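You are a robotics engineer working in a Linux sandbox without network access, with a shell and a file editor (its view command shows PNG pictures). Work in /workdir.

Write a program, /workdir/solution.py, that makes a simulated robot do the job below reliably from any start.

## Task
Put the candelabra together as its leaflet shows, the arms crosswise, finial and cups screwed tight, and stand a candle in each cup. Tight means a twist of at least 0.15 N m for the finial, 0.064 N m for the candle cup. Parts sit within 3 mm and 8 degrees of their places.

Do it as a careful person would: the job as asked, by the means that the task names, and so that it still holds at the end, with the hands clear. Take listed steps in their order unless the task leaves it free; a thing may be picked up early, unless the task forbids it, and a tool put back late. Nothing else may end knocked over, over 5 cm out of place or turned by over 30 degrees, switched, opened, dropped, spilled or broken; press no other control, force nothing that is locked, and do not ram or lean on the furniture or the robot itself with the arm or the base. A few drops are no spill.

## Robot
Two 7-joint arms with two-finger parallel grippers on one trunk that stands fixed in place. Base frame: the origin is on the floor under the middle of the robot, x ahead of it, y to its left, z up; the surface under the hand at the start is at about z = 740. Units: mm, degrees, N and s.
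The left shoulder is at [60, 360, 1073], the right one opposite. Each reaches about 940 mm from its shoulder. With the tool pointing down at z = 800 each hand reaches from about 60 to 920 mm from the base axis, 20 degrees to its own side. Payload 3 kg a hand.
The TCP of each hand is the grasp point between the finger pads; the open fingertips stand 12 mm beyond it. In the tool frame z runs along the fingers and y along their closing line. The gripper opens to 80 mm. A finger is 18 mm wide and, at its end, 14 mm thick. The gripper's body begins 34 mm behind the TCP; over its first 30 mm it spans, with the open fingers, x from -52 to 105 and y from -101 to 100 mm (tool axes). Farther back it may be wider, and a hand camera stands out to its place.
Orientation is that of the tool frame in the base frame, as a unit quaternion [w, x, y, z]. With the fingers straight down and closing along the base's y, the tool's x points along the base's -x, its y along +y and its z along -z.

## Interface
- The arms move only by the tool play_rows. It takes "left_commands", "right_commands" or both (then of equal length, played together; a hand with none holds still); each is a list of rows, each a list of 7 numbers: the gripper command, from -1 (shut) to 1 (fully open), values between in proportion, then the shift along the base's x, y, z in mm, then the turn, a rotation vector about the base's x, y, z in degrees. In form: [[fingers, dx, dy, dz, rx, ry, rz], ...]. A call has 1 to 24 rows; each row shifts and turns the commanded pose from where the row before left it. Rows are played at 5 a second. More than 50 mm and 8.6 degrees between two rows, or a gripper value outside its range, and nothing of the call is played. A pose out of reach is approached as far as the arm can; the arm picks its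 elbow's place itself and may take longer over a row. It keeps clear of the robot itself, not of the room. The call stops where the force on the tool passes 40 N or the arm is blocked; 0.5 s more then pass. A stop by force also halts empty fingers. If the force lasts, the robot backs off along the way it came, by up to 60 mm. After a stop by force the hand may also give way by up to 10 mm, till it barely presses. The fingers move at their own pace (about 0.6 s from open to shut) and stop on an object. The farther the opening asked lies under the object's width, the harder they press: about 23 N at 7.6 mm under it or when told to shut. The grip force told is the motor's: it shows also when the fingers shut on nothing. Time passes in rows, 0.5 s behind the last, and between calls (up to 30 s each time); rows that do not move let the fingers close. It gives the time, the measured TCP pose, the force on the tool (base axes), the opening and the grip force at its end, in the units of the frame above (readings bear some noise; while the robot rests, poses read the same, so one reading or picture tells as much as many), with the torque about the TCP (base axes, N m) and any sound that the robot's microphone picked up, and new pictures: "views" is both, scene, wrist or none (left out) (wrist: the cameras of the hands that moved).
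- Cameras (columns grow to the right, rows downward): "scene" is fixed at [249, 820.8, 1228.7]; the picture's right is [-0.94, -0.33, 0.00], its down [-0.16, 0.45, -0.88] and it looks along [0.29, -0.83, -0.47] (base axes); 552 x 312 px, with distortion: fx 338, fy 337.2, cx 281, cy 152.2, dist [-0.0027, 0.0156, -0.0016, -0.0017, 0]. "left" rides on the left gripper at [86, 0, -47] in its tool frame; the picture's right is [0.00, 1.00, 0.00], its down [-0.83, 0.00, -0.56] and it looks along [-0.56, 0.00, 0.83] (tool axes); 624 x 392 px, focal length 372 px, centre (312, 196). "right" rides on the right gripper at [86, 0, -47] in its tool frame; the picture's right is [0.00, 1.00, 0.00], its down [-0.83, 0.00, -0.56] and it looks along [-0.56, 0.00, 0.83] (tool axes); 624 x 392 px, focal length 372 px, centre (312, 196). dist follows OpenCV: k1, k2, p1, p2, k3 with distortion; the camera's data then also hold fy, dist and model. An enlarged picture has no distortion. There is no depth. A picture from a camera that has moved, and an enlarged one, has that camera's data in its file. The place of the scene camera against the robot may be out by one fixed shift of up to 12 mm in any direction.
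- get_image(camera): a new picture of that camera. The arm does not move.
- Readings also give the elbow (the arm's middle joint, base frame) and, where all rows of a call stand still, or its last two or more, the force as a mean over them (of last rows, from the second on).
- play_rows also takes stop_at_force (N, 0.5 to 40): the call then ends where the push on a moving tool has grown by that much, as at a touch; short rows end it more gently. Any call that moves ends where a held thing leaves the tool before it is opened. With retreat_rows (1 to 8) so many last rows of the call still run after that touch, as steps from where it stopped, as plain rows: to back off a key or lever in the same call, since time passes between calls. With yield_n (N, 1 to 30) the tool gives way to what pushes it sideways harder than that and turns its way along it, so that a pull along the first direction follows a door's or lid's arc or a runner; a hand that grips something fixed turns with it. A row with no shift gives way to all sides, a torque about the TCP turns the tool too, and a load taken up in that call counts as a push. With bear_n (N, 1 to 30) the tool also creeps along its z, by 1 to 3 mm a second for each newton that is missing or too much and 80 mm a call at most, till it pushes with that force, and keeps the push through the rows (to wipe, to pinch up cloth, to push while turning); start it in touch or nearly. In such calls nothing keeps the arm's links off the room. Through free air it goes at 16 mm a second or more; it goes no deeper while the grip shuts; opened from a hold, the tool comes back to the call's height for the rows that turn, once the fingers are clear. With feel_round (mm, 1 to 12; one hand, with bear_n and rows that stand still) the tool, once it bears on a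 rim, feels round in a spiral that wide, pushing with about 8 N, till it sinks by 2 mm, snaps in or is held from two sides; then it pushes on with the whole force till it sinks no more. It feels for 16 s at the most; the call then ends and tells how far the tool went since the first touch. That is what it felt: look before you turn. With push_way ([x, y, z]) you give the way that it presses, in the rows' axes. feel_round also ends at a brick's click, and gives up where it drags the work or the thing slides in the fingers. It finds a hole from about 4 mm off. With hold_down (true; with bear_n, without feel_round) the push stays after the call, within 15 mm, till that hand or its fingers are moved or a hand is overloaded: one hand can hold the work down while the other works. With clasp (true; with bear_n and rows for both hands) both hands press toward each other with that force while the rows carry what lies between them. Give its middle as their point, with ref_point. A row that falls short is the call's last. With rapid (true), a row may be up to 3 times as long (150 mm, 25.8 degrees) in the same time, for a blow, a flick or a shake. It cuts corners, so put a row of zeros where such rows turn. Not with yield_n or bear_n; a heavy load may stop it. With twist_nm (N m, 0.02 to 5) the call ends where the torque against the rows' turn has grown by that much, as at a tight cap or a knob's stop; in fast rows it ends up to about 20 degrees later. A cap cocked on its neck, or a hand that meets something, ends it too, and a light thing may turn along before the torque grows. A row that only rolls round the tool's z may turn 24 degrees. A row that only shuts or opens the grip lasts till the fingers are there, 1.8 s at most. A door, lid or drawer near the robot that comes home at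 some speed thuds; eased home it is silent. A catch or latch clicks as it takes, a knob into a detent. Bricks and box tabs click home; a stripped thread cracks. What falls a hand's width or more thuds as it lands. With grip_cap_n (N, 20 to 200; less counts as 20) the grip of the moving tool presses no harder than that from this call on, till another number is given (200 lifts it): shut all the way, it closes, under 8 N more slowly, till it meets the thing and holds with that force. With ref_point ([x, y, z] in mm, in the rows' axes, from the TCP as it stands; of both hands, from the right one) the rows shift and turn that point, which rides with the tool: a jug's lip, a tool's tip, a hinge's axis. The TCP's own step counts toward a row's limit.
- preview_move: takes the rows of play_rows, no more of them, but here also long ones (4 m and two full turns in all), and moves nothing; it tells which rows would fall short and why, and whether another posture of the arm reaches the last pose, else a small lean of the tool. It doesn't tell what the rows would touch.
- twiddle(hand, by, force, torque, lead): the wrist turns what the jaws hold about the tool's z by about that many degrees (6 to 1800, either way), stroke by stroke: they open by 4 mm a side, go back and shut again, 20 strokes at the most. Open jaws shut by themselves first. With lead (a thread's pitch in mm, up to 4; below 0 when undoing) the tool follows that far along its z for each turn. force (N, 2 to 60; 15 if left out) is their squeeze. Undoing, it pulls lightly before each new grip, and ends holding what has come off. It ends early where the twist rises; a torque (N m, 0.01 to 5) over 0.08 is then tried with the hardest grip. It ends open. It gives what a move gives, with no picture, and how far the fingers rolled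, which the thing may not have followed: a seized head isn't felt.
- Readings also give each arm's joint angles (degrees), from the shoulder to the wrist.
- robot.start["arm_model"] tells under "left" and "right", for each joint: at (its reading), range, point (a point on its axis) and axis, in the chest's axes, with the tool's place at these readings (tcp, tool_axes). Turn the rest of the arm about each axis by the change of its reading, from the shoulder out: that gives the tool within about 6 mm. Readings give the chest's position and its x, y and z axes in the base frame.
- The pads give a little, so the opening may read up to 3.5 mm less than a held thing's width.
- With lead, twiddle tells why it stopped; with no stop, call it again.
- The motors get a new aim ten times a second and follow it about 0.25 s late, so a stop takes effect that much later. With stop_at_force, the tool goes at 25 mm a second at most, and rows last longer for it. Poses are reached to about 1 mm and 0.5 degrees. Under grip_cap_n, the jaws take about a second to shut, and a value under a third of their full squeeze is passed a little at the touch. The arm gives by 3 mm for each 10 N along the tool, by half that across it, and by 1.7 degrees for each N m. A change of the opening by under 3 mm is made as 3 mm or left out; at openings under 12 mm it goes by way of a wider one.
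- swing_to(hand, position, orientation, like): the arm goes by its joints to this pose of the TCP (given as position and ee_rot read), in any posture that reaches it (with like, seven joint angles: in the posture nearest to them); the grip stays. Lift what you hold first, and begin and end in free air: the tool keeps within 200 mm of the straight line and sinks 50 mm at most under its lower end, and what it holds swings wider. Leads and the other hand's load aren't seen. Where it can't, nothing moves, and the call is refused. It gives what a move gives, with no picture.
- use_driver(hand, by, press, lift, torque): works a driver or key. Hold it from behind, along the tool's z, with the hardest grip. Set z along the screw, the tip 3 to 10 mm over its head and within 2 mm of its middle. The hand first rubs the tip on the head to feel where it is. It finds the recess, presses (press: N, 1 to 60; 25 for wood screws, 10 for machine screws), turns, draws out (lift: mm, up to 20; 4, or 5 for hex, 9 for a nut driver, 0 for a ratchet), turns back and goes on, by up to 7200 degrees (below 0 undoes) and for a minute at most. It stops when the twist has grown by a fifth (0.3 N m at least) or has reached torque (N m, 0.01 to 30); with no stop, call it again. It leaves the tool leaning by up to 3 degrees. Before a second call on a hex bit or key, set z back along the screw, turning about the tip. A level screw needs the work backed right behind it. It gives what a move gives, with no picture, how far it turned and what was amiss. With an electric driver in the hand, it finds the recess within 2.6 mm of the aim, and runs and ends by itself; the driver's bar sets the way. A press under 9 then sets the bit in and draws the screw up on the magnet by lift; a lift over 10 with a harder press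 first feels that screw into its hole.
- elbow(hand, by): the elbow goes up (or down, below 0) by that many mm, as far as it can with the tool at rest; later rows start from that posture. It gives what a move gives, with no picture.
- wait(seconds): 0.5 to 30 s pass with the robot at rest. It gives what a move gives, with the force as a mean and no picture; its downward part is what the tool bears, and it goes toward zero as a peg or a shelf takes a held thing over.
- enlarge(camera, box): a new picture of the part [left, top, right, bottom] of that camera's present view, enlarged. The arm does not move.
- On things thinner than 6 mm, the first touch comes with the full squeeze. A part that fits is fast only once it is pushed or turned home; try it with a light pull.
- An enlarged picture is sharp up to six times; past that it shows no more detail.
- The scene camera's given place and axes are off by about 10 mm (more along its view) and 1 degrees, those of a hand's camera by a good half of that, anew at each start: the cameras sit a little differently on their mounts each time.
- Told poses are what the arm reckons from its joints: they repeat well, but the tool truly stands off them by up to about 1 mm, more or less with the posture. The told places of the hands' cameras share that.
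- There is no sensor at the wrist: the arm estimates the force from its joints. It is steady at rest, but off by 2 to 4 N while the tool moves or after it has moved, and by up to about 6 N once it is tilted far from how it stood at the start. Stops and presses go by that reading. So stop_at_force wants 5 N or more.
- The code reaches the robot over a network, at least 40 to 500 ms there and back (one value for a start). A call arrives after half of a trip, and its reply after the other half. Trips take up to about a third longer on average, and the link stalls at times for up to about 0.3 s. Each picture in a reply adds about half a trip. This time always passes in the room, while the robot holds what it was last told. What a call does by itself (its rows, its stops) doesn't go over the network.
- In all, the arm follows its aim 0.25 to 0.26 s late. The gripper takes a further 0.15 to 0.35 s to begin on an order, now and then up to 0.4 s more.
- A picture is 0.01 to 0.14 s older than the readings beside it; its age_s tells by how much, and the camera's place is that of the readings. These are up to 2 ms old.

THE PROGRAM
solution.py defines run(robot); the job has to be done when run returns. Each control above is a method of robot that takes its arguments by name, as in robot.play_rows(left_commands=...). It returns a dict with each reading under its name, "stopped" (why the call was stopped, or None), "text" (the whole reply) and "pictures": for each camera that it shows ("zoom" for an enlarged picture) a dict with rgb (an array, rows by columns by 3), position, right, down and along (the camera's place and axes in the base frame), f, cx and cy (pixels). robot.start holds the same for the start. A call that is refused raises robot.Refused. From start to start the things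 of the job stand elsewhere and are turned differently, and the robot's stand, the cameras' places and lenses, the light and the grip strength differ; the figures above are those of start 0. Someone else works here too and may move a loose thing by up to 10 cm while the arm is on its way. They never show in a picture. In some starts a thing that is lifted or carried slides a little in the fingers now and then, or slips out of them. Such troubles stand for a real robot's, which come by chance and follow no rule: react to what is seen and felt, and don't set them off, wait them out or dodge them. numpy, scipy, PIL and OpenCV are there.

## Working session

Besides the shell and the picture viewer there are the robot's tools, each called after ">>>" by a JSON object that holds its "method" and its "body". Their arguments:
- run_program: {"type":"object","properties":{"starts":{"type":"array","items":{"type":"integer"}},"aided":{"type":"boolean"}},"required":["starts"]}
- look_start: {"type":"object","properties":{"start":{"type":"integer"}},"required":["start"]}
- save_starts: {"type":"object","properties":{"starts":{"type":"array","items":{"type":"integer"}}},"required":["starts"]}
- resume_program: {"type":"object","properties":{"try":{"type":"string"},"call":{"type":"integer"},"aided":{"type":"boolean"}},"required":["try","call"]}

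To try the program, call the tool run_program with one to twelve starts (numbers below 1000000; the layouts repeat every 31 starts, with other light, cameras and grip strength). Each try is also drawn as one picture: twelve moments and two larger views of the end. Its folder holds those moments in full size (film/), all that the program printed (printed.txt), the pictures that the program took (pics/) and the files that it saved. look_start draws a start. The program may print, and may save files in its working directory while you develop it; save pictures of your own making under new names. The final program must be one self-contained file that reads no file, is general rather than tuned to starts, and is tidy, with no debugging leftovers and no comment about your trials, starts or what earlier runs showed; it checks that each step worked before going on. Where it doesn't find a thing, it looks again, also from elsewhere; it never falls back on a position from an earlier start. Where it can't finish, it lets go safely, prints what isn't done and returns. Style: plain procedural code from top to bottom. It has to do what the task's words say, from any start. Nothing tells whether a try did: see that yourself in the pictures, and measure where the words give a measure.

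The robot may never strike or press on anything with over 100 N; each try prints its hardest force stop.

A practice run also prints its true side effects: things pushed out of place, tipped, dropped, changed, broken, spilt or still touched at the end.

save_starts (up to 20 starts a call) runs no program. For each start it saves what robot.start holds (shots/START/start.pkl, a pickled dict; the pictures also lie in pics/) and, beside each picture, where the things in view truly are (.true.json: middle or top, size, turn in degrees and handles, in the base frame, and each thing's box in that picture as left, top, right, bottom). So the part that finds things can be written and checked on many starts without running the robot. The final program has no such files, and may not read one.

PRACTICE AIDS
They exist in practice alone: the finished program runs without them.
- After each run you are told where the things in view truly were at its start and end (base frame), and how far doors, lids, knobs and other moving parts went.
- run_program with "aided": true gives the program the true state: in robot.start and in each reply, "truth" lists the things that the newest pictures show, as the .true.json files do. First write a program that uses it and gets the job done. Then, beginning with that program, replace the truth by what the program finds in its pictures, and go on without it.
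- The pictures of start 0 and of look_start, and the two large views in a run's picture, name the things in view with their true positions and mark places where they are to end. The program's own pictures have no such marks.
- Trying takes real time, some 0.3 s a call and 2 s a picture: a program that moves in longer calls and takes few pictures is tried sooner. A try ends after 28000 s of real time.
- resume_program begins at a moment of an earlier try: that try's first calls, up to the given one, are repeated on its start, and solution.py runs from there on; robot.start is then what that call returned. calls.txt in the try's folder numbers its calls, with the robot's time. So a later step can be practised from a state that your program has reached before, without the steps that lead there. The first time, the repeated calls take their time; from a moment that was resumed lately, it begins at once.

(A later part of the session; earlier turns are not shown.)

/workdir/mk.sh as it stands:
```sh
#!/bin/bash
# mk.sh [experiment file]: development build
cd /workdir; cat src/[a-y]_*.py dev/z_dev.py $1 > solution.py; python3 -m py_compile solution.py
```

```bash
cd /workdir; sed -n 261,501p src/f_plan.py
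```

```text
        prisms += prisms_of(part["kind"], part["pose"])
        for thing in things_of(part["kind"]):
            centres, radius = footprint(thing["kind"], thing["pose"])
            gaps = side_gaps(centres, np.array(prisms)) - radius
            tall = np.array(prisms)[:, 6] > TABLE + 45
            if part["kind"] in SEAT:
                tall[-len(SHAPE[part["kind"]]):] = False
            middle_gap = gaps[len(gaps) // 2, tall].min(initial=99)
            if not thing["fixed"] and (gaps[:, :1].min() < 12 or gaps[:, tall].min(initial=99) < 12 or middle_gap < 55):
                crowding += [] if among(thing, crowding) else [thing]
    return crowding


def screened(site, far):
    """How many of the far things, each given with its grasps, would be out of reach behind what is built at site."""
    parts, count = finished(site), 0
    for kind, grasps in far:
        before = parts[:max(i for i, part in enumerate(parts) if part["kind"] == kind)]
        prisms = np.array([row for part in before for row in prisms_of(part["kind"], part["pose"])])
        count += not any(clearance(hand, [pose], opening, prisms)[0] > 11 for hand, pose, opening in grasps)
    return count


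def handy(site):
    """Whether both hands can work all round a candelabra that stands at site."""
    leaflet = np.reshape([prisms_of("leaflet", thing["pose"]) for thing in things_of("leaflet")], (-1, 7))
    studs = np.array([part["pose"][:3, 3] for part in finished(site) if part["kind"] == "cup"])
    tools = np.array([make_pose(stud + UP * rise, tool_axes(0)) for stud in studs for rise in (35, 130)])
    return (max(strain(hand, tools).max() for hand in HANDS) < 0.4 and abs(site[1, 3]) < 130
            and side_gaps(studs, leaflet).min(initial=999) > 90 and on_table(site[:3, 3], 80))


def choose_site():
    """Where the foot is to stand: in reach of both hands, with as little shifting of things as may be."""
    post = things_of("post")[0]["pose"]
    far = [(thing["kind"], good_grasps(thing, PITCHES, without=things_of("post"))) for thing in loose_things()
           if not good_grasps(thing, (0,), without=state["things"])]
    here = make_pose(post[:3, 3], turn(UP * wrap(heading(post[:3, 0]), 90)))
    choices = []
    for site in [here] + [make_pose([x, y, TABLE]) for x in range(490, 641, 30) for y in range(-120, 121, 30)]:
        if handy(site):
            distance = np.linalg.norm(site[:3, 3] - post[:3, 3])
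            moves = 1.5 * (site is not here) + len(in_the_way(site)) + 4 * screened(site, far)
            choices.append((moves + distance / 400, site))
    return min(choices, key=lambda choice: choice[0], default=(0, here))[1]


def site_beside(thing):
    """A site nearby for what is built so far that leaves free a thing which lies close to it, or None."""
    here, choices = things_of("post")[0]["pose"], []
    away = heading(here[:3, 3] - middle(thing["kind"], thing["pose"]))
    for length, veer in ((length, veer) for length in range(50, 171, 30) for veer in range(-80, 81, 20)):
        site = shifted(here, length * way(away + veer))
        crowding = in_the_way(site)
        if handy(site) and not among(thing, crowding):
            choices.append((len(crowding) + (length + abs(veer)) / 200 + max(490 - site[0, 3], 0) / 30, site))
    if choices and among(thing, in_the_way(here)) and floor_under(thing["kind"], thing["pose"]) == TABLE:
        return min(choices, key=lambda choice: choice[0])[1]
    return None


def grasp_poses(thing, pitches, spacing):
    """Tool poses that take the thing by its sides, each with a measure of how awkward it is."""
    kind, pose = thing["kind"], thing["pose"]
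    standing, lying = tilt(pose) < 20, 20 <= tilt(pose) < 160
    lowest = TABLE + (1.5 if floor_under(kind, pose) == TABLE else HEIGHT["foot"] + 5)
    if kind in SPAN:
        yaws = [(heading(pose[:3, 0]) + flip + skew, abs(skew) / 3) for flip in (0, 180) for skew in (-14, 0, 14)]
    elif kind == "post":
        yaws = [(heading(pose[:3, 0]) + flip, 0) for flip in range(0, 360, 90)]
    elif lying:
        yaws = [(heading(pose[:3, 2]) + flip, 0) for flip in (0, 180)]
    else:
        yaws = [(yaw, 0) for yaw in range(0, 360, spacing)]
    result = []
    for pitch in pitches:
        height = GRASP[kind][1 if standing and pitch == 0 else 2] if standing or lying else HEIGHT[kind] / 2
        point = apply(pose, UP * height)
        point[2] = max(point[2], lowest + 12 * np.cos(np.radians(pitch)) + 9 * np.sin(np.radians(abs(pitch))))
        result += [(make_pose(point, tool_axes(yaw, pitch)), cost + abs(pitch) / 5) for yaw, cost in yaws]
        if standing and kind in ("cup", "candle") and abs(pitch) == 45:
            point, short = apply(pose, UP * GRASP[kind][1]), 9.5 * np.sign(pitch)
            result += [(make_pose(point - short * way(yaw), tool_axes(yaw, pitch)), 25) for yaw, _ in yaws]
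    return result


def alike(pose, other, mm=4.0):
    return np.linalg.norm(pose[:3, 3] - other[:3, 3]) < mm and np.abs(pose[:3, :3] - other[:3, :3]).max() < 0.2


def has_failed(grasp):
    return any(alike(grasp, failed) for failed in state["failed"])


def good_grasps(thing, pitches, hands=HANDS, without=(), spacing=10):
    """The grasps that are in reach and clear, the best first, as (hand, tool pose, opening)."""
    prisms, ranked = obstacles(without), []
    if thing["kind"] == "bell cover" and tilt(thing["pose"]) > 20:
        tighter = np.subtract(prisms_of("bell cover", thing["pose"]), [0, 0, 0, 4, 4, 0, 0])
        prisms = np.vstack([obstacles([thing, *without]), tighter])
    poses, costs = map(np.array, zip(*grasp_poses(thing, pitches, spacing)))
    for hand in hands:
        present = tool_angles(hand, state["aim"][hand])[0]
        efforts = np.maximum(strain(hand, poses), strain(hand, np.array([backed(pose, HOVER) for pose in poses])))
        for pose, cost, effort in zip(poses, costs, efforts):
            if effort > 1 or has_failed(pose):
                continue
            cost += 4 * effort + abs(tool_angles(hand, pose)[0] - present) / 120
            cost += np.linalg.norm(pose[:3, 3] - state["aim"][hand][:3, 3]) / 400 - SIDE[hand] * pose[1, 3] / 200
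            for spare in (24, 12):
                opening = GRASP[thing["kind"]][0] + spare
                clear = clearance(hand, [pose, backed(pose, 25), backed(pose, HOVER)], opening, prisms).min()
                if clear > 3:
                    ranked.append((cost - clear, hand, pose, opening))
                if clear > 6:
                    break
    return [entry[1:] for entry in sorted(ranked, key=lambda entry: entry[0])]


def gripped(thing, grasp):
    """A thing's pose once the fingers have shut on it: they square up an arm."""
    if thing["kind"] not in SPAN:
        return thing["pose"]
    yaw, lean, _ = Rotation.from_matrix(thing["pose"][:3, :3]).as_euler("ZYX", degrees=True)
    return make_pose(thing["pose"][:3, 3], turn(UP * (yaw + wrap(tool_yaw(grasp) - yaw, 180))) @ turn([0, lean, 0]))


def righting(thing, grasp):
    """The turn that stands a thing up in this grasp, or lays it down if it is on its head."""
    pose = gripped(thing, grasp)
    if tilt(pose) > 160:
        return turn(90 * unit(np.cross(grasp[:3, 2], -UP)))
    lean = SAFE_LEAN.get(thing["kind"], 0) * (tilt(pose) > 45)
    return turn(unit(np.cross(pose[:3, 2], UP)) * (tilt(pose) - lean))


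def set_down_pose(hand, thing, grasp, opening, rotation, site):
    """The best pose for the thing on the table, turned by rotation and about the vertical, or None.

    The foot goes to the site; anything else goes where it is easy to take while the site is built on.
    """
    kind, grip = thing["kind"], inverse(grasp) @ gripped(thing, grasp)
    start = middle(kind, thing["pose"])
    if kind == "post":
        prisms, spots = obstacles([thing]), site[None, :3, 3]
        yaws = heading(site[:3, 0]) - heading(thing["pose"][:3, 0]) + np.arange(0, 360, 90)
    else:
        prisms, spots = obstacles([thing], finished(site)), block(range(380, 821, 20), range(-480, 481, 20), (0,))
        spots, yaws = spots[[on_table(spot, 70) for spot in spots]], range(0, 360, 30)
    tall = prisms[:, 6] > TABLE + 52
    over_table = clearance(hand, [grasp], opening, prisms[:0])[0]
    least = np.clip(over_table - 0.5, 2.5, 7) if np.allclose(rotation, np.eye(3), atol=0.02) else 7
    choices = []
    for yaw in yaws:
        axes = turn(UP * yaw) @ rotation @ (grasp @ grip)[:3, :3]
        poses = np.repeat(grounded(kind, make_pose(-axes[:, 2] * HEIGHT[kind] / 2, axes))[None], len(spots), 0)
        centres, radius = footprint(kind, poses[0])
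        poses[:, :2, 3] += spots[:, :2]
        tools = poses @ inverse(grip)
        gaps = side_gaps(centres + spots[:, None], prisms).min(1) - radius
        room = np.minimum(np.min(gaps - 35 * tall, 1), 35)
        if tilt(poses[0]) > 45:
            height, next_axes = 17, tool_axes(heading(axes[:, 2]) + 180, 30)
        else:
            height, next_axes = GRASP[kind][1], tool_axes(tool_yaw(tools[0]))
        nexts = np.array([make_pose([*spot[:2], TABLE + height], next_axes) for spot in spots])
        raised = tools + make_pose(UP * 70) - np.eye(4)
        effort = np.max([strain(hand, group) for group in (tools, raised, nexts)], 0)
        distance = np.linalg.norm((spots - start)[:, :2], axis=1)
        cost = 4 * effort - room / 3 + distance / 60 + abs(wrap(yaw)) / 90 + 20 * (spots[:, 0] > 720)
        inside = np.min(centres[:, 0]) + spots[:, 0] > state["table"]["front"] + 40
        usable = (effort < 0.9) & ((kind == "post") | (room > 10) & inside)
        for other, pose in state["awkward"]:
            if other == kind != "post" and angle_between(pose[:3, 2], axes[:, 2]) < 20:
                usable &= np.linalg.norm((spots - middle(kind, pose))[:, :2], axis=1) > 35
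        choices += zip(cost[usable], poses[usable], tools[usable], nexts[usable])
    for _, pose, tool, following in sorted(choices, key=lambda choice: choice[0])[:600]:
        checked = np.array([tool, backed(tool, HOVER), following, backed(following, HOVER)])
        if strain(hand, checked).max() < 1 and clearance(hand, checked, opening, prisms).min() > least:
            if (route(hand, shifted(grasp, UP * 30), shifted(tool, UP * 62), opening, (kind, grip))
                    and accessible(hand, tool, opening) and accessible(hand, following, opening)):
                return pose
    return None


def plan_shift(thing, site, thorough):
    """How to bring a thing to a better place, upright if one move can do it: (hand, grasp, opening, pose)."""
    grasps = good_grasps(thing, range(-60, 46, 3), spacing=3)[:40] if thorough else good_grasps(thing, PITCHES)
    for stand_up in (True, False):
        for hand, grasp, opening in grasps:
            rotation = righting(thing, grasp) if stand_up else np.eye(3)
            helps = not stand_up or (rotation @ thing["pose"][:3, 2])[2] > -0.9
            if helps and (rotation @ grasp[:3, 2])[2] < -0.45 and accessible(hand, grasp, opening):
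                pose = set_down_pose(hand, thing, grasp, opening, rotation, site)
                if pose is not None:
                    return hand, grasp, opening, pose
    return None


def drag_grasps(thing):
    """Ways to hold an arm by a stud, or a fallen part however it lies, as (tool pose, width)."""
    kind, pose = thing["kind"], thing["pose"]
    if kind in SPAN:
        studs = apply(pose, block((-SPAN[kind], SPAN[kind]), (0,), (28.5,)))
        return [(make_pose(stud, tool_axes(yaw)), 6.0) for stud in studs for yaw in range(0, 360, 15)]
    point, grasps = middle(kind, pose), []
    on_foot = floor_under(kind, pose) > TABLE
    point[2] = max(point[2], TABLE + (HEIGHT["foot"] + 21 if on_foot else 17))
    pitches = (0, 45, -30, -45, -60) if tilt(pose) > 20 or on_foot else ()
    for axes in (tool_axes(yaw, pitch) for pitch in pitches for yaw in range(0, 360, 15)):
        across = (apply(pose, CORNERS[kind]) - point) @ axes[:, 1]
        grasps.append((make_pose(point + axes[:, 1] * (across.min() + across.max()) / 2, axes), np.ptp(across)))
    return grasps


def plan_drag(thing):
    """How to slide a thing to where it can be taken: (hand, grasp, width, step), or None."""
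    kind, pose = thing["kind"], thing["pose"]
    prisms = obstacles([thing])
    low = obstacles([thing] + [part for part in state["things"] if part.get("on") and part["kind"] != "foot"])

    def awkwardness(hand, grasp, width, steps):
        poses = np.array([backed(shifted(grasp, step), back) for step in steps for back in (0, HOVER)])
        effort = strain(hand, poses).max()
        clear = clearance(hand, poses, width + 12, prisms).min() if effort < 1 else 0
        skew = 0 if kind in SPAN else abs(wrap(tool_yaw(grasp) - heading(pose[:3, 2]), 90))
        return 4 * effort - clear + skew / 10 + (1 + grasp[2, 2]) * 10 if clear > 5 else np.inf

    grasps = [(hand, grasp, width) for grasp, width in drag_grasps(thing) for hand in HANDS
              if not has_failed(grasp) and awkwardness(hand, grasp, width, [0]) < np.inf]
    centres, radius = footprint(kind, pose)
    for step in (length * way(angle) for length in (35, 60, 100, 150) for angle in range(0, 360, 30) if grasps):
        swept = centres + step * np.linspace(0.5, 1, 4)[:, None, None]
        thing["pose"] = grounded(kind, shifted(pose, step))
        helps = (side_gaps(swept, low).min() > radius and on_table(swept[-1].mean(0), 40)
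                 and good_grasps(thing, (0, 30, -30) if kind in (*SPAN, "bell cover") else (0,)))
        thing["pose"] = pose
        costs = [awkwardness(*grasp, [0, step / 2, step]) for grasp in grasps] if helps else [np.inf]
        if min(costs) < np.inf:
            return *grasps[np.argmin(costs)], step
    return None
```

```bash
cd /workdir; cat src/g_track.py src/i_job.py
```

```text
# ---------------------------------------------------------------- keeping track of things

def riders(thing):
    """All that sits on a thing, directly or not."""
    return [rider for other in state["things"] if other.get("on") is thing for rider in (other, *riders(other))]


def update(thing, pose):
    """Notes a thing's new pose; what sits on it goes along."""
    change = pose @ inverse(thing["pose"])
    for other in (thing, *riders(thing)):
        moved = change @ other["pose"]
        other["pose"] = make_pose(moved[:3, 3], Rotation.from_matrix(moved[:3, :3]).as_matrix())


def forget(thing):
    state["things"] = [other for other in state["things"] if not among(other, (thing, *riders(thing)))]


def lose(thing):
    """Notes that a thing has to be looked for."""
    if thing["kind"] == "post":
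        thing["lost"] = True
    elif not thing["fixed"]:
        forget(thing)


def distrust(thing, mm, degrees):
    """Notes that a thing isn't as the pictures seemed to show, so that it isn't believed near that pose again."""
    state["mirages"].append((thing["kind"], thing["pose"], mm, degrees))
    lose(thing)


def best_fit(views, thing, guesses, slack, reaches=(6, 20), least=None):
    """The best fit of a thing with the brass on it, from the guesses; None if the pictures don't bear it out."""
    group = [thing] + [rider for rider in riders(thing) if rider["kind"] not in MATERIAL]
    extra = [apply(inverse(thing["pose"]) @ rider["pose"], piece)
             for rider in group[1:] for piece in SHAPE[rider["kind"]]]
    views = [masked(view, *group) for view in views]
    least, best = least or least_support(thing["kind"]), (None, 0.0)
    for reach, guess in ((reach, guess) for reach in reaches for guess in guesses):
        pose, support, _ = fit(views, thing["kind"], guess, slack, reach, extra)
        state["top"] = support
        if support > max(least, best[1] + 0.03):
            best = pose, support
    trace("   fit", thing["kind"], best[1] or state["top"], "none" if best[0] is None else best[0][:3, 3] - thing["pose"][:3, 3], best[0])
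    return best[0]


def confirm(views, thing, slack, least=None):
    """Fits a thing anew where it should be. Tells whether it is there."""
    pose = best_fit(views, thing, [thing["pose"]], slack, least=least)
    if pose is not None:
        update(thing, pose)
    return pose is not None


def confirm_stack(views):
    """Fits the post with all that is on it, and each arm within its play. A single view tells little of depth."""
    post = things_of("post")[0]
    arms = [rider for rider in riders(post) if rider["kind"] in SPAN]
    for arm in arms if len(views) > 1 else ():
        confirm(views, arm, [0, 0, 0, 0, 0, 3], 0.7)
    for slack, least in ((0.15, 0.6), (5.0, 0.35))[len(views) > 1:]:
        if confirm(views, post, [slack, slack, None, 0, 0, 8 * (len(arms) == 2)], least):
            break
    else:
        lose(post)
        raise Setback("the foot is not where it was")
    for arm in arms:
        confirm(views, arm, [0, 0, 0, 0, 0, 3], 0.45)
    if arms:
        confirm(views, post, [slack, slack, None, 0, 0, 0], 0.35)


def confirm_grip(view, thing):
    """Fits how the held thing lies between the fingers. Returns how far it has slid, or None if the view doesn't tell.

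    A candle's faint edges are trusted only to tell how far it has slid down.
    """
    seen = things_of("foot")[0] if thing["kind"] == "post" else thing
    tool = make_pose(0, turn(-UP * tool_yaw(view["tool"])) @ view["tool"][:3, :3])
    views, start = [dict(masked(view, seen), tool=tool)], tool @ thing["grip"]
    along, spin = (2, 3) if thing["kind"] in SPAN else (0.15, 0)
    slid = [fit(views, seen["kind"], shifted(start, -UP * drop), [along, 0.15, 5, 0, 0, spin], 6)[:2]
            for drop in range(0, 21, 5)]
    pose, support = max(slid, key=lambda result: result[1] - 0.01 * abs(result[0][2, 3] - start[2, 3]))
    turned, better, _ = fit(views, seen["kind"], pose, [5, 5, 5, 6, 6, spin], 20)
    trace("   grip", thing["kind"], [round(s[1], 2) for s in slid], pose[:3, 3] - start[:3, 3], "free", better, turned[:3, 3] - start[:3, 3], tilt(turned))
    if better > support + 0.2 and thing["kind"] != "candle":
        pose, support = turned, better
    if support < 0.4:
        return None
    thing["grip"] = inverse(tool) @ pose
    return np.linalg.norm(pose[:3, 3] - start[:3, 3])


def confirm_wick(view, thing):
    """Tells whether a candle's end that faces the camera has a wick if it should, and else turns its pose round."""
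    camera = inverse(thing["pose"]) @ camera_pose(view)
    top = camera[2, 3] > HEIGHT["candle"] / 2
    across = np.linspace(-3.5, 3.5, 29)[:, None, None] * unit(np.cross(UP, camera[:3, 3]))
    along = UP * (np.linspace(2.5, 6.5, 12)[:, None] * (1 if top else -1) + HEIGHT["candle"] * top)
    profile = np.log(sample(view["rgb"], project(view, camera, across + along)).mean(1) + 10)
    ridge = np.abs(profile[4:-4] - (profile[:-8] + profile[8:]) / 2).max()
    trace("   wick", top, ridge)
    if (ridge > 0.04) != top:
        thing["pose"] = thing["pose"] @ make_pose(UP * HEIGHT["candle"], turn([180, 0, 0]))
    return (ridge > 0.04) == top


def missing():
    counts = {kind: COUNT[kind] - sum(not thing.get("doubtful") for thing in things_of(kind)) for kind in COUNT}
    return {kind: count for kind, count in counts.items() if count > 0}


def find_post(views):
    """Finds the foot, and from there the post with whatever is on it, however it is turned."""
    if not things_of("post"):
        post = {"kind": "post", "pose": things_of("foot")[0]["pose"], "fixed": True}
        things_of("foot")[0].update(on=post, fixed=True)
        state["things"].append(post)
    post = things_of("post")[0]
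    known, spots = state["things"], [post["pose"][:3, 3]]
    if post.get("lost"):
        state["things"] = [thing for thing in known if not among(thing, (post, *riders(post)))]
        bare = [masked(view) for view in views]
        state["things"] = known
        fits = [fit(bare, kind, pose, table_slack(kind, pose), 14)
                for view in bare for kind, pose in plain_guesses(view, "foot", False)]
        spots += [pose[:3, 3] for pose, _, _ in sorted(fits, key=lambda result: -result[1] * result[2])[:3]]
    guesses = [make_pose(spot, turn(UP * yaw) @ post["pose"][:3, :3]) for spot in spots
               for yaw in sorted(range(-90, 90, 15) if len(riders(post)) > 2 else range(-45, 45, 15), key=abs)]
    views = [view for view in views if any(in_sight(view, "post", make_pose(spot)) for spot in spots)]
    pose = best_fit(views, post, guesses, [3, 3, None, 0, 0, 15], (6, 16)) if views else None
    if pose is not None:
        update(post, pose)
    post["lost"] = pose is None and post.get("lost", False)


# Where the left hand looks over the table from, as (x, y, yaw, pitch); the right hand mirrors it.
SURVEY = [(440, 420, 0, -15), (620, 340, 0, 0), (640, 90, 0, 0), (620, 220, -90, 0), (440, 90, 0, -12),
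          (450, 300, -90, 0)]
SECOND_SURVEY = [(560, 330, 25, 0), (680, 400, -35, 0), (560, 120, 45, 0), (450, 200, 50, 0), (470, 20, -130, 0)]


def survey_views(stations):
    views = []
    for hand in HANDS:
        for x, y, yaw, pitch in stations:
            goal = make_pose([x, y * SIDE[hand], 1080], tool_axes(yaw * SIDE[hand], pitch))
            if "table" in state:
                travel(hand, goal)
            else:
                sweep(hand, goal)
            views.append(look(hand))
        sweep(hand, PARK[hand])
    return views


def survey():
    """Finds the table, the leaflet and the parts, and with their help how the cameras sit."""
    for hand in HANDS:
        sweep(hand, shifted(state["aim"][hand], UP * (1080 - state["aim"][hand][2, 3])))
        sweep(hand, make_pose(PARK[hand][:3, 3], tool_axes(0)))
    views = survey_views(SURVEY)
    for reach in (14, 4):
        state["things"] = []
        find_room(views)
        state["things"] += search(views, COUNT, False)
        if loose_things():
            calibrate(views, loose_things(), reach)
            state["doubt"] = 1.5
    if missing():
        views += survey_views(SECOND_SURVEY)
        state["things"] += search(views, missing(), True)
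    if not things_of("foot"):
        raise Setback("the foot is not found")
    find_post(views)
    trace("surveyed", missing())


def find_missing(views, least):
    """Looks for the parts that are not accounted for, however they lie."""
    if things_of("post")[0].get("lost"):
        find_post(views)
    found = search(views, missing(), True, least) if missing() else []
    trace("   found", *[item for thing in found for item in (thing["kind"], thing["pose"])], missing())
    state["things"] += [dict(thing, toppled=tilt(thing["pose"]) > 20) for thing in found]
    for thing in state["things"]:
        if thing.get("doubtful") and len(things_of(thing["kind"])) > COUNT[thing["kind"]]:
            forget(thing)


def review(views, least):
    """Checks the things that the views show, and looks for those that are not where they were."""
    for thing in loose_things():
        seen = [masked(view, thing) for view in views if in_sight(view, thing["kind"], thing["pose"])]
        held = among(thing, state["held"].values())
        if seen and not held and agreement(seen, thing["kind"], thing["pose"], 4)[0] < -0.1:
            trace("   gone", thing["kind"], thing["pose"])
            forget(thing)
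    find_missing(views, least)


def look_near(hand):
    """Looks over the table round the hand."""
    centre = np.clip(state["aim"][hand][:3, 3], [460, -420, 1020], [640, 420, 1020])
    views = []
    for back, yaw in ((50, 0), (0, -70 * SIDE[hand])):
        goal = make_pose(centre - back * way(0), tool_axes(yaw))
        if strain(hand, goal[None])[0] < 1:
            travel(hand, goal)
            views.append(look(hand))
    review(views, 0.2)


def look_everywhere():
    """Looks over the whole table till every part is accounted for."""
    views = []
    for stations in (SURVEY, SECOND_SURVEY):
        if missing() or things_of("post")[0].get("lost"):
            views += survey_views(stations)
            review(views, 0.2)
    if missing():
        state["mirages"].clear()
        find_missing(views, 0.08)


def find_again(hand, thing):
    """Looks for a thing that may have tipped or rolled when it was let go."""
    lose(thing)
    look_near(hand)
    look_everywhere()


def align_cameras():
    """Turns each hand on the spot above the post, which shows just where its axis runs in its camera.

    The fingers square up a post that they carry, and so tell its turn better than the pictures do.
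    """
    post = things_of("post")[0]
    views = []
    for hand in HANDS:
        for yaw in (50, -10, -70, -130):
            travel(hand, make_pose(post["pose"][:3, 3] + UP * 200, tool_axes(yaw * SIDE[hand])), 80)
            views.append(look(hand))
        if not confirm(views[-4:], post, [5, 5, None, 0, 0, 15], 0.35):
            lose(post)
            raise Setback("the foot is not where it was")
        calibrate(views[-4:], [post], 4, 0.3, 0.001)
    seen, laid = post["pose"], post.get("laid", post["pose"])
    change = inverse(laid) @ seen
    unmoved = np.linalg.norm(change[:3, 3]) < 8 and abs(wrap(heading(change[:3, 0]), 90)) < 9
    post["pose"] = make_pose(seen[:3, 3], turn(UP * wrap(heading((laid if unmoved else seen)[:3, 0]), 90)))
    things_of("foot")[0]["pose"] = post["pose"]


# ---------------------------------------------------------------- the job

def free_hand(hand):
    """Gets a hand out of wherever it is: it keeps hold of a loose part and lets go of anything else."""
    thing = state["held"].get(hand)
    loose = thing is not None and (thing["kind"] == "post" or not thing["fixed"])
    if loose and abs(reading(hand, "grip_width") - GRASP[thing["kind"]][0]) < 7:
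        feel(hand, UP * 30, 5, 15)
        return
    if thing is not None:
        state["held"].pop(hand)
        lose(thing)
    if state["opening"][hand] == 0:
        set_fingers(hand, min(reading(hand, "grip_width") + 14, 80))
    if state["aim"][hand][2, 3] < (1000 if state["aim"][hand][2, 2] < -0.99 else TABLE + 50):
        feel(hand, -HOVER * state["aim"][hand][:3, 2], 5, 15)


def put_aside(hand):
    """Sets what the hand holds down on a free spot."""
    thing = state["held"][hand]
    site = choose_site() if thing["kind"] == "post" else things_of("post")[0]["pose"]
    grasp, opening = state["aim"][hand], GRASP[thing["kind"]][0] + 20
    update(thing, grasp @ thing["grip"])
    if tilt(thing["pose"]) > 20 and thing["kind"] in TILTS and (righting(thing, grasp) @ grasp[:3, 2])[2] > -0.45:
        rotation = turn(unit(np.cross(thing["pose"][:3, 2], UP)) * (tilt(thing["pose"]) - 90))
    else:
        rotation = righting(thing, grasp)
    pose = set_down_pose(hand, thing, grasp, opening, rotation, site)
    if pose is None:
        raise Setback(f"there is no free spot for the {thing['kind']}")
    set_down(hand, thing, pose, opening)


def recover():
    """After a setback: frees the hands, looks where things are now, and sets down what is held."""
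    busy = [hand for hand in HANDS if not parked(hand)]
    for hand in busy:
        free_hand(hand)
    if things_of("post"):
        look_near(busy[0] if busy else HANDS[0])
        for hand in list(state["held"]):
            put_aside(hand)
        look_everywhere()


def persist(step, *arguments):
    """Does a step, looking again and trying anew after each setback."""
    for attempt in range(10):
        try:
            if attempt:
                recover()
            return step(*arguments)
        except (Setback, state["robot"].Refused) as setback:
            print(f"setback: {setback}")
            last = str(setback)
    raise Setback(last)


def begin():
    """Stands the foot where both hands can work on it, and puts the first part on."""
    post = things_of("post")[0]
    if len(riders(post)) == 1:
        site = choose_site()
        trace("site", site)
        for _ in range(20):
            due = in_the_way(site) + [post] * int(np.linalg.norm(site[:2, 3] - post["pose"][:2, 3]) > 15)
            if not due:
                break
            if not shift(due[0], site):
                make_room(due[0], site)
        align_cameras()
        checkpoint("site")
    mount("bell cover", post, post_place("bell cover"))


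def build():
    persist(begin)
    post = things_of("post")[0]
    for kind in SEAT:
        persist(mount, kind, post, post_place(kind))
        checkpoint(kind)
    cups = []
    for kind in SPAN:
        for end in (1, -1):
            cups.append(persist(mount, "cup", things_of(kind)[0], cup_place(kind, end)))
            checkpoint("cup")
    for cup in cups:
        persist(mount, "candle", cup, make_pose(UP * CUP_FLOOR))
    checkpoint("end")


def undone():
    """The parts that are not known to be in place."""
    counts = {kind: count - sum(thing.get("done", False) for thing in things_of(kind)) for kind, count in COUNT.items()}
    return ", ".join(f"{count} x {kind}" for kind, count in counts.items() if count and kind != "foot")


def retire(hand):
    """Sets down what the hand still holds, and takes it clear of the table."""
    try:
        if not parked(hand):
            free_hand(hand)
        if hand in state["held"]:
            put_aside(hand)
        travel(hand, PARK[hand], 80)
    except (Setback, state["robot"].Refused) as setback:
        print(f"the {hand} hand has stopped: {setback}")


def run(robot):
    state.clear()
    state.update(robot=robot, reply=robot.start, model=robot.start["arm_model"], things=[], held={}, gain={}, doubt=9.0,
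                 mount={}, failed=[], awkward=[], mirages=[], opening={hand: 80 for hand in HANDS})
    state["aim"] = {hand: measured(hand) for hand in HANDS}
    for hand in HANDS:
        make_view(hand, robot.start["pictures"][hand])
    try:
        persist(survey)
        build()
        print("the candelabra is complete")
    except Setback as setback:
        print(f"not finished, as {setback}; not in place: {undone()}")
    for hand in HANDS if things_of("post") else ():
        retire(hand)
```

```bash
cd /workdir; cat src/h_act.py
```

```text
# ---------------------------------------------------------------- taking and setting down

def approach(hand, grasp, opening):
    """Takes the open hand to the start of a grasp. Returns the views of the thing on the way.

    The camera of a hand that slants forward looks too flatly to tell depth, so it first looks from higher up.
    """
    yaw, pitch, _ = tool_angles(hand, grasp)
    lookout = lifted_clear(hand, make_pose(backed(grasp, 130)[:3, 3], tool_axes(yaw, pitch / 3)), opening)
    lookouts = [lookout] if pitch > 20 and strain(hand, lookout[None])[0] < 1 else []
    views = []
    for pose in lookouts + [backed(grasp, HOVER)]:
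        travel(hand, pose, opening)
        views.append(look(hand))
    return views


def take(hand, thing, grasp, opening, least, most):
    """Shuts the fingers on a thing on the table, after a close look at it. Returns the tool's pose.

    The fingers are to stop between least and most. A grasp that fails by itself isn't tried again.
    """
    kind, before, planned = thing["kind"], thing["pose"], grasp
    state["failed"].append(planned)
    views = approach(hand, grasp, opening)
    state["failed"].pop()
    slack = table_slack(kind, before)
    if not (confirm(views, thing, [1, 1] + slack[2:], 0.7) or confirm(views, thing, slack)):
        distrust(thing, 10, 25)
        find_missing(views, 0.2)
        raise Setback(f"the {kind} is not where it was seen")
    if kind == "candle" and thing.get("toppled") and not confirm_wick(views[0], thing):
        raise Setback("the candle's wick is at its other end")
    grasp = thing["pose"] @ inverse(before) @ grasp
    if not alike(grasp, planned, 6):
        raise Setback(f"the {kind} has moved")
    state["failed"].append(planned)
    settle(hand, backed(grasp, HOVER - 10))
    if feel(hand, (HOVER - 10) * grasp[:3, 2], 4) > 2.5:
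        raise Setback(f"the hand met something on its way to the {kind}")
    tool = measured(hand)
    felt = set_fingers(hand, 0)
    trace("width", kind, hand, felt, reading(hand, "gripper_force"), tool_angles(hand, tool))
    if not least < felt < most:
        raise Setback(f"the fingers missed the {kind}")
    state["failed"].pop()
    return tool


def pick(hand, thing, grasp, opening):
    """Takes a thing from the table and lifts it a little. The fingers centre it."""
    width = GRASP[thing["kind"]][0]
    tool = take(hand, thing, grasp, opening, width - 5.5, width + 2.5)
    update(thing, gripped(thing, tool))
    grip = inverse(tool) @ thing["pose"]
    along = grip[:3, 2] @ -grip[:3, 3]
    thing["grip"] = shifted(grip, [0, -(grip[1, 3] + along * grip[1, 2]), 0])
    state["held"][hand] = thing
    glide(hand, shifted(state["aim"][hand], UP * 30), 10)


def let_go(hand, opening):
    """Opens the fingers and draws the hand back along them."""
    state["held"].pop(hand, None)
    set_fingers(hand, opening)
    glide(hand, backed(state["aim"][hand], HOVER), 15)


def set_down(hand, thing, pose, opening):
    """Lowers the held thing till it touches the table at that pose, and lets go."""
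    travel(hand, shifted(pose @ inverse(thing["grip"]), UP * 62))
    confirm_grip(look(hand), thing)
    glide(hand, shifted(pose @ inverse(thing["grip"]), UP * 60))
    left = feel(hand, -UP * 48, 5)
    left = left + 12 if left > 2.5 else feel(hand, -UP * 15, 1.5, 6) - 3
    trace("set down", thing["kind"], left)
    if left > 16:
        raise Setback(f"something is in the way of the {thing['kind']}")
    update(thing, settled(thing["kind"], shifted(pose, (measured(hand) @ thing["grip"] - pose)[:3, 3])))
    thing["laid"] = thing["pose"]
    let_go(hand, opening)
    if angle_between(pose[:3, 2], thing["pose"][:3, 2]) > 10:
        find_again(hand, thing)


def move_stack(site):
    """Carries the foot with all that is on it to a site nearby, just above the table."""
    post = things_of("post")[0]
    top = max(riders(post), key=lambda part: SEAT.get(part["kind"], 0))
    width, height = STACK_GRASP.get(top["kind"], GRASP["post"][:2])
    step = site[:3, 3] - post["pose"][:3, 3]
    grasps = [(hand, post["pose"] @ make_pose(UP * height, tool_axes(yaw))) for hand in HANDS for yaw in (90, -90)]
    hand, grasp = min(grasps, key=lambda entry: strain(entry[0], np.array([entry[1], shifted(entry[1], step)])).max())
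    take(hand, post, grasp, width + 18, width / 4 - 1, width + 6)
    glide(hand, shifted(state["aim"][hand], UP * 16), 3)
    trace("stack", hand, reading(hand, "ft_force"), reading(hand, "grip_width"), measured(hand))
    update(post, shifted(post["pose"], step * (1 - feel(hand, step, 4, 10) / np.linalg.norm(step))))
    feel(hand, -UP * 16, 1.5, 12)
    trace("stack down", hand, reading(hand, "ft_force"), reading(hand, "grip_width"), measured(hand))
    let_go(hand, width + 18)
    if not confirm([look(hand)], post, [3, 3, None, 0, 0, 0], 0.35):
        lose(post)
        raise Setback("the foot is not where it was set down")


def make_room(thing, site):
    """Slides a thing that the hand can't get at into the open, or else moves the foot or a neighbour away."""
    plan = plan_drag(thing)
    if plan is not None:
        hand, grasp, width, step = plan
        trace("drag", thing["kind"], hand, grasp, step)
        take(hand, thing, grasp, width + 12, width / 4 - 1, width + 6)
        raised = floor_under(thing["kind"], thing["pose"]) - TABLE
        update(thing, shifted(thing["pose"], step * (1 - feel(hand, step, 4, 10) / np.linalg.norm(step))))
        if raised:
            feel(hand, -UP * raised, 2)
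        let_go(hand, width + 12)
        find_again(hand, thing)
        return
    if shift(thing, site, True):
        return
    beside = site_beside(thing)
    if beside is not None and all(shift(other, beside) for other in in_the_way(beside)):
        move_stack(beside)
        return
    distances = [(np.linalg.norm(other["pose"][:2, 3] - thing["pose"][:2, 3]), other) for other in loose_things()]
    for distance, other in sorted(distances, key=lambda entry: entry[0]):
        if other is not thing and distance < 220 and shift(other, site):
            return
    distrust(thing, 30, 180)
    raise Setback(f"there is no way to take the {thing['kind']}")


def shift(thing, site, thorough=False):
    """Brings a thing to a better place on the table. Tells whether the hand could get at it."""
    state["awkward"].append((thing["kind"], thing["pose"]))
    plan = plan_shift(thing, site, thorough)
    if plan is not None:
        hand, grasp, opening, pose = plan
        trace("shift", thing["kind"], hand, thing["pose"], pose)
        pick(hand, thing, grasp, opening)
        set_down(hand, thing, pose, opening)
    return plan is not None


def fetch(kind, hands):
    """Takes a part of that kind from above, after bringing it in or standing it up if need be."""
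    for _ in range(8):
        site = things_of("post")[0]["pose"]
        parts = [thing for thing in things_of(kind) if not thing["fixed"]]
        if not parts:
            raise Setback(f"the {kind} is not found")
        parts.sort(key=lambda thing: np.linalg.norm(thing["pose"][:2, 3] - site[:2, 3]))
        for thing in parts:
            for hand, grasp, opening in good_grasps(thing, (0,), hands) if upright(kind, thing["pose"]) else ():
                pick(hand, thing, grasp, opening)
                return hand, thing
        if not any(shift(thing, site) for thing in parts):
            make_room(parts[0], site)
    raise Setback(f"the {kind} can't be taken from above")


# ---------------------------------------------------------------- putting parts on

# For each threaded part: how high it rests on its stud before it is turned, the twist (N m) that
# ends the turning, the twist that is then felt with shut fingers, and the push down meanwhile.
THREAD = {"finial": (6.0, 0.2, 0.27, 2.5), "cup": (3.0, 0.14, 0.2, 0.0)}
PITCH = 1.0


def probes(kind):
    """Where to feel for the way in, as (x, y, turn) from the aim, the likeliest first. An arm's hole is square."""
    spots = [(1.3 * (i + j / 2), 1.126 * j) for i in range(-2, 3) for j in range(-2, 3) if abs(i + j) < 3]
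    turned = [(x, y, spin) for x, y in spots for spin in (-3, 3, -6, 6) if kind in SPAN and np.hypot(x, y) < 2]
    return sorted([(x, y, 0) for x, y in spots] + turned,
                  key=lambda probe: np.linalg.norm(np.multiply(probe, [1, 1.2, 0.4])))


def turning_room(hand, kind, target, without):
    """The widest range of yaws, as (highest, lowest), through which the open hand can turn over a part."""
    point = apply(target, UP * GRASP[kind][1])
    about = heading(point - SHOULDER[hand]) + WRIST_MIDDLE[hand]
    yaws = about + np.arange(-155.0, 156.0, 5)
    poses = np.array([make_pose(point, tool_axes(yaw)) for yaw in yaws])
    free = strain(hand, poses) < 0.9
    if kind != "finial":
        free &= clearance(hand, poses, GRASP[kind][0] + 21, obstacles(without)) > 5
    labels, count = ndimage.label(free)
    if not count:
        return 0.0, 0.0
    widest = yaws[labels == np.argmax(np.bincount(labels)[1:]) + 1]
    return widest[-1], widest[0]


def placing_poses(hand, kind, grip, target):
    """The tool poses in reach that hold a part at the target, the handiest first."""
    yaws = (0, 180) if kind in SPAN else range(0, 360, 10)
    poses = np.array([target @ make_pose(0, turn(UP * yaw)) @ inverse(grip) for yaw in yaws])
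    angles = np.array([tool_angles(hand, pose)[0] for pose in poses])
    effort = np.maximum(strain(hand, poses), strain(hand, np.array([shifted(pose, UP * 100) for pose in poses])))
    cost = 8 * effort + np.abs(angles - tool_angles(hand, state["aim"][hand])[0]) / 90
    if kind in ("cup", "candle"):
        inward = heading(things_of("post")[0]["pose"][:3, 3] - target[:3, 3])
        cost += np.abs(wrap(angles - inward)) / 20 - clearance(hand, poses, GRASP[kind][0] + 14, obstacles())
    return [poses[i] for i in np.argsort(cost) if effort[i] < 1.1]


def able_hands(kind, target):
    """The hands that can put a part on at the target, and turn it there if it has a thread."""
    grip = inverse(make_pose(UP * GRASP[kind][1], tool_axes(0)))
    hands = [hand for hand in HANDS if placing_poses(hand, kind, grip, target)
             and (kind not in THREAD or np.subtract(*turning_room(hand, kind, target, ())) >= 35)]
    if not hands:
        raise Setback(f"the place of the {kind} is out of reach")
    return hands


def aim_at(hand, thing, base, offset, entry):
    """Looks at the base and the held thing from two sides. Returns the tool pose that seats the thing."""
    poses = placing_poses(hand, thing["kind"], thing["grip"], base["pose"] @ offset)
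    if not poses:
        raise Setback(f"the place of the {thing['kind']} is out of reach")
    tool, views = poses[0], []
    spin = heading((inverse(base["pose"] @ offset) @ tool @ thing["grip"])[:3, 0])
    sides = [lifted_clear(hand, shifted(tool, UP * (entry + 35) + 65 * side * tool[:3, 1]), reading(hand, "grip_width"))
             for side in (1, -1)]
    for pose in sorted(sides, key=lambda pose: np.linalg.norm(pose[:3, 3] - state["aim"][hand][:3, 3])):
        travel(hand, pose if strain(hand, pose[None])[0] < 1.1 else shifted(tool, UP * (entry + 70)))
        views.append(look(hand))
    slid = confirm_grip(views[1], thing)
    slid = confirm_grip(views[0], thing) if slid is None else slid
    keep("aim", views)
    if (slid is None or slid > 8) and thing.get("regrips", 0) < 2:
        thing["regrips"] = thing.get("regrips", 0) + 1
        raise Setback(f"the {thing['kind']} has slid in the fingers")
    confirm_stack(views)
    if base["kind"] != "post":
        confirm(views, base, [0.5, 0.5, 0, 0, 0, 1.0 * (base["kind"] in SPAN)])
    return base["pose"] @ offset @ make_pose(0, turn(UP * spin)) @ inverse(thing["grip"])


def attach(thing, base, offset):
    thing.update(pose=base["pose"] @ offset, on=base, place=offset, fixed=True)


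def put_on(hand, thing, base, offset):
    """Lowers the held thing over its post or stud, or into its cup, feeling for the way in.

    A thing that slips out near its place may fall into it, so it is looked for there first.
    """
    kind = thing["kind"]
    entry = HEIGHT[base["kind"]] - offset[2, 3]
    try:
        seated = aim_at(hand, thing, base, offset, entry)
        travel(hand, shifted(seated, UP * (entry + 22)))
    except Slip:
        if np.linalg.norm((measured(hand) - base["pose"] @ offset)[:2, 3]) < 90:
            attach(thing, base, offset)
        raise
    attach(thing, base, offset)
    lowest, enough = (THREAD[kind][0] - 1 if kind in THREAD else -1.0), 3.0
    if base["kind"] == "post":
        lowest = max(lowest, base["pose"][2, 3] + HEIGHT["post"] - 31 - seated[2, 3])
    if kind == "candle":
        enough = entry - 6
    above = entry + 16
    glide(hand, shifted(seated, UP * above))
    for count, (x, y, spin) in enumerate(probes(kind)):
        settle(hand, make_pose(apply(seated, [x, y, 0]) + UP * above, turn(UP * spin) @ seated[:3, :3]))
        left = feel(hand, UP * (lowest - above), 1.2 if kind in ("cup", "candle") else 2.0, 6)
        if left > enough and count % 6 == 0:
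            depth = thing["grip"][2, 3]
            confirm_grip(look(hand), thing)
            left -= thing["grip"][2, 3] - depth
            lowest += thing["grip"][2, 3] - depth
        trace("put on", kind, np.array([x, y, spin]), "left", left, "above seat", lowest + left, reading(hand, "ft_force"))
        if left <= enough:
            if kind == "long arm":
                update(base, base["pose"] @ make_pose(0, turn(UP * spin)))
            return
        above = measured(hand)[2, 3] - seated[2, 3] + 4
        glide(hand, shifted(state["aim"][hand], UP * 4), 5)
    feel(hand, UP * (entry + 22 - above), 5)
    thing.update(on=None, fixed=False)
    raise Setback(f"the {kind} does not go on")


def feel_tight(hand, kind, yaw):
    """Grips a part hard and turns it on by small steps. Tells whether it has resisted with enough twist."""
    _, _, twist, push = THREAD[kind]
    point = state["aim"][hand][:3, 3]
    glide(hand, make_pose(point, tool_axes(yaw + 4)))
    glide(hand, make_pose(point, tool_axes(yaw)))
    set_fingers(hand, 0)
    point = point - UP * push
    play(hand, [make_pose(point, tool_axes(yaw))] * 2)
    idle = reading(hand, "ft_torque")[2]
    for angle in np.cumsum(np.linspace(1.0, 3.0, 18 if kind == "finial" else 8)):
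        play(hand, [make_pose(point, tool_axes(yaw - angle))] * 2)
        trace("   snug", angle, reading(hand, "ft_torque")[2] - idle, reading(hand, "ft_force"), reading(hand, "grip_width"))
        if reading(hand, "ft_torque")[2] - idle > twist:
            return True
    set_fingers(hand, GRASP[kind][0] + 12)
    return False


def screw(hand, thing, axis):
    """Turns a part that sits on its stud till it is tight. axis is a point on the stud's axis."""
    kind = thing["kind"]
    rest, twist = THREAD[kind][:2]
    highest, lowest = turning_room(hand, kind, thing["pose"], (thing,))
    height, turned, stops = thing["pose"][2, 3] + GRASP[kind][1] + rest, thing.get("turned", 0.0), 0
    needed = 360 * rest / PITCH
    trace("screw", kind, hand, highest, lowest)
    while not thing.get("tight"):
        if turned > 1.7 * needed or highest - lowest < 25:
            raise Setback(f"the {kind} does not get tight")
        state["opening"][hand] = GRASP[kind][0] + 12
        glide(hand, make_pose([*axis[:2], height - min(turned, needed) / 360 * PITCH], tool_axes(highest)))
        reply = note(state["robot"].twiddle(hand=hand, by=float(highest - lowest), lead=PITCH, torque=twist))
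        state["aim"][hand] = measured(hand)
        thing["turned"] = turned = turned + reply["fingers rolled"]
        stops = stops + 1 if reply["stopped"] else 0
        if reply["stopped"]:
            trace("   twiddle", turned, reply["stopped"], tool_angles(hand, measured(hand)))
            if "twist" not in reply["stopped"] and "too hard" not in reply["stopped"]:
                raise Setback(f"turning the {kind}: {reply['stopped']}")
            state["opening"][hand] = GRASP[kind][0] + 12
            thing["tight"] = feel_tight(hand, kind, min(highest - 5, (highest + lowest) / 2 + 10)) or stops == 3


def covered(view, thing):
    """Whether a thing that isn't brass hides the brass that it sits on."""
    points = apply(thing["pose"], ring(7.0, 5.0 if thing["kind"] == "bead" else 28.0))
    return np.mean(brassiness(sample(view["rgb"], project(view, camera_pose(view), points)[None])) > 0.2) < 0.3


def height_over_seat(view, thing):
    """How far above its seat a part sits, or None if the view doesn't show it there."""
    if thing["kind"] in MATERIAL:
        return 0.0 if covered(view, thing) else None
    seat = thing["on"]["pose"] @ thing["place"]
    guesses = [shifted(seat, UP * rise) for rise in range(0, 70 if thing["on"]["kind"] == "post" else 1, 8)]
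    pose = best_fit([view], thing, guesses, [0.2, 0.2, 5, 0, 0, 4 * (thing["kind"] in SPAN)], (8,))
    return None if pose is None else pose[2, 3] - seat[2, 3]


def inspect(hand, thing):
    """Looks at a part that was put on, from a second side if need be. Returns its height over its seat."""
    views = []
    for attempt in range(3):
        if attempt or np.linalg.norm(state["aim"][hand][:2, 3] - thing["pose"][:2, 3]) > 10:
            yaw = heading(thing["pose"][:3, 3] - SHOULDER[hand]) + WRIST_MIDDLE[hand] + 70 * (attempt - 1)
            travel(hand, lifted_clear(hand, make_pose(thing["pose"][:3, 3] + UP * 120, tool_axes(yaw)), 60), 60)
        views.append(look(hand))
        keep("seat", views)
        base, thing["on"] = thing["on"], None
        try:
            confirm_stack(views)
        finally:
            thing.update(on=base, pose=base["pose"] @ thing["place"])
        rise = height_over_seat(views[-1], thing)
        trace("seated", thing["kind"], rise)
        if rise is not None and rise < 2.5 + (thing["kind"] in THREAD and not thing.get("tight")) * 7:
            break
    thing["doubtful"] = rise is None
    if rise is None:
        raise Setback(f"the {thing['kind']} is not in its place")
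    return rise


def mount(kind, base, offset):
    """Puts a part of that kind in its place on the base, and checks it. Returns the part."""
    target = base["pose"] @ offset
    thing = next((part for part in things_of(kind)
                  if part.get("on") is base and np.allclose(part["place"], offset)), None)
    if thing is not None and thing.get("done"):
        return thing
    hands = able_hands(kind, target) if thing is None else [min(HANDS, key=lambda hand: -SIDE[hand] * target[1, 3])]
    if thing is None:
        hand, thing = fetch(kind, hands)
        put_on(hand, thing, base, offset)
        axis = (measured(hand) @ thing["grip"])[:3, 3]
        state["held"].pop(hand)
        set_fingers(hand, GRASP[kind][0] + 12)
    else:
        hand = hands[0]
        inspect(hand, thing)
        axis = thing["pose"][:3, 3]
        if kind in THREAD and not thing.get("tight"):
            rooms = {hand: turning_room(hand, kind, thing["pose"], (thing,)) for hand in HANDS}
            hand = max(HANDS, key=lambda hand: np.subtract(*rooms[hand]))
            grasp = make_pose(axis + UP * (GRASP[kind][1] + THREAD[kind][0]), tool_axes(np.mean(rooms[hand])))
            travel(hand, backed(grasp, HOVER), GRASP[kind][0] + 14)
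            if feel(hand, -UP * HOVER, 4) > 2.5:
                raise Setback(f"the hand met something on its way to the {kind}")
    if kind in THREAD and not thing.get("tight"):
        checkpoint("screw")
        screw(hand, thing, axis)
    let_go(hand, GRASP[kind][0] + 12)
    if inspect(hand, thing) > 2.5:
        raise Setback(f"the {kind} sits too high")
    thing["done"] = True
    return thing
```

```bash
cd /workdir; cp -r src src_old9; ./mk.sh dev/e24.py; echo rc $?; grep -c "floor_under" solution.py; tail -3 solution.py; cat dev/z_dev.py
```

```text
rc 0
7
    except SystemExit:
        print('stack done')
        for hand in HANDS: retire(hand)


# ================================================================ development only
import pickle, traceback
DEV={'j':open('joints.txt','w'),'n':0,'log':open('log.txt','w'),'k':0}
def fmt(a):
    if isinstance(a,np.ndarray) and a.shape==(4,4):
        return '<%.1f,%.1f,%.1f y%.1f t%.1f>'%(*a[:3,3],heading(a[:3,0]) if tilt(a)<45 or tilt(a)>135 else heading(a[:3,2]),tilt(a))
    if isinstance(a,np.ndarray): return str(a.round(1).tolist())
    if isinstance(a,(float,np.floating)): return '%.2f'%a
    return str(a)
def trace(*a):
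    print('#%d t%.0f'%(DEV['n'],state['reply']['time_s']),*map(fmt,a),file=DEV['log'],flush=True)
def slim(): return {k:v for k,v in state.items() if k not in('robot','reply')}
def checkpoint(name):
    pickle.dump(slim(),open('cp_%d.pkl'%DEV['n'],'wb'));trace('CHECKPOINT',name);truth_line()
def keep(name,views):
    if name=='aim':
        T=DEV.get('truth') or [];trace('   truth',*['%s%s y%d'%(t['name'][-6:],[int(v) for v in t['centre']],t['yaw']) for t in T if 'foot' in t['name'] or ('arm' in t['name'] and t['centre'][2]>790)])
    pickle.dump((slim(),[dict(v,rgb=v['rgb'].astype('f2')) for v in views]),open('%s_%d.pkl'%(name,DEV['n']),'wb'))
def truth_line(r=60):
    T=DEV.get('truth')
    if T and things_of('post'):
        p=things_of('post')[0]['pose'][:2,3]
        trace('  truth',*['%s%s y%d t%d z%s'%(t['name'][-6:],[int(v) for v in t['centre'][:2]],t['yaw'],t['tilt'],t['foot_top_z'][0]) for t in T if np.hypot(*(t['centre'][:2]-p))<110 and (t['foot_top_z'][0]>745 or 'foot' in t['name'])])
class Spy:
    def __init__(s,r): s.r=r;s.start=r.start;s.Refused=r.Refused
    def __getattr__(s,name):
        def f(**k):
            if state['reply']['time_s']>DEV.get('cap',4500): raise RuntimeError('dev time cap')
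            r=getattr(s.r,name)(**k);DEV['n']+=1
            if name not in('get_image','wait'):
                for h in HANDS:
                    if k.get('hand')==h or h+'_commands' in k:
                        w,x,y,z=r[h+'_ee_rot'];P=make_pose(r[h+'_position'],Rotation.from_quat([x,y,z,w]).as_matrix())
                        _print(DEV['n'],name[:5],h[0],'%.0f'%r['time_s'],fmt(P[:3,3]),fmt(tool_angles(h,P)),'e',np.round(r[h+'_elbow']).astype(int).tolist(),'j',np.round(r[h+'_joint angles']).astype(int).tolist(),'F',r[h+'_ft_force'],r[h+'_ft_torque'][2],'w',r[h+'_grip_width'],file=DEV['j'],flush=True)
            if r.get('truth'):
                DEV['truth']=r['truth']
                if name=='get_image': DEV['seen']=(DEV.get('seen',[])+[r['truth']])[-3:]
            extra=[l for l in r['text'].split('\n') if l and not l.startswith(('left_','right_','chest','time_s','left joints','right joints','stops so'))]
            if extra and name in('play_rows','wait','swing_to') : trace('   reply',[l[:260] for l in extra])
            return r
        return f
_print=print
def print(*a,**k):
    _print(*a,**k)
    if 'file' not in k: trace('PRINT',*a)
_run=run
def resume(robot,path,n):
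    state.update(awkward=[],mirages=[]);state.update(pickle.load(open(path,'rb')));state.update(robot=Spy(robot),reply=robot.start);DEV['n']=n
def run(robot):
    try: experiment(robot) if 'experiment' in globals() else _run(Spy(robot))
    except Exception: traceback.print_exc()
```

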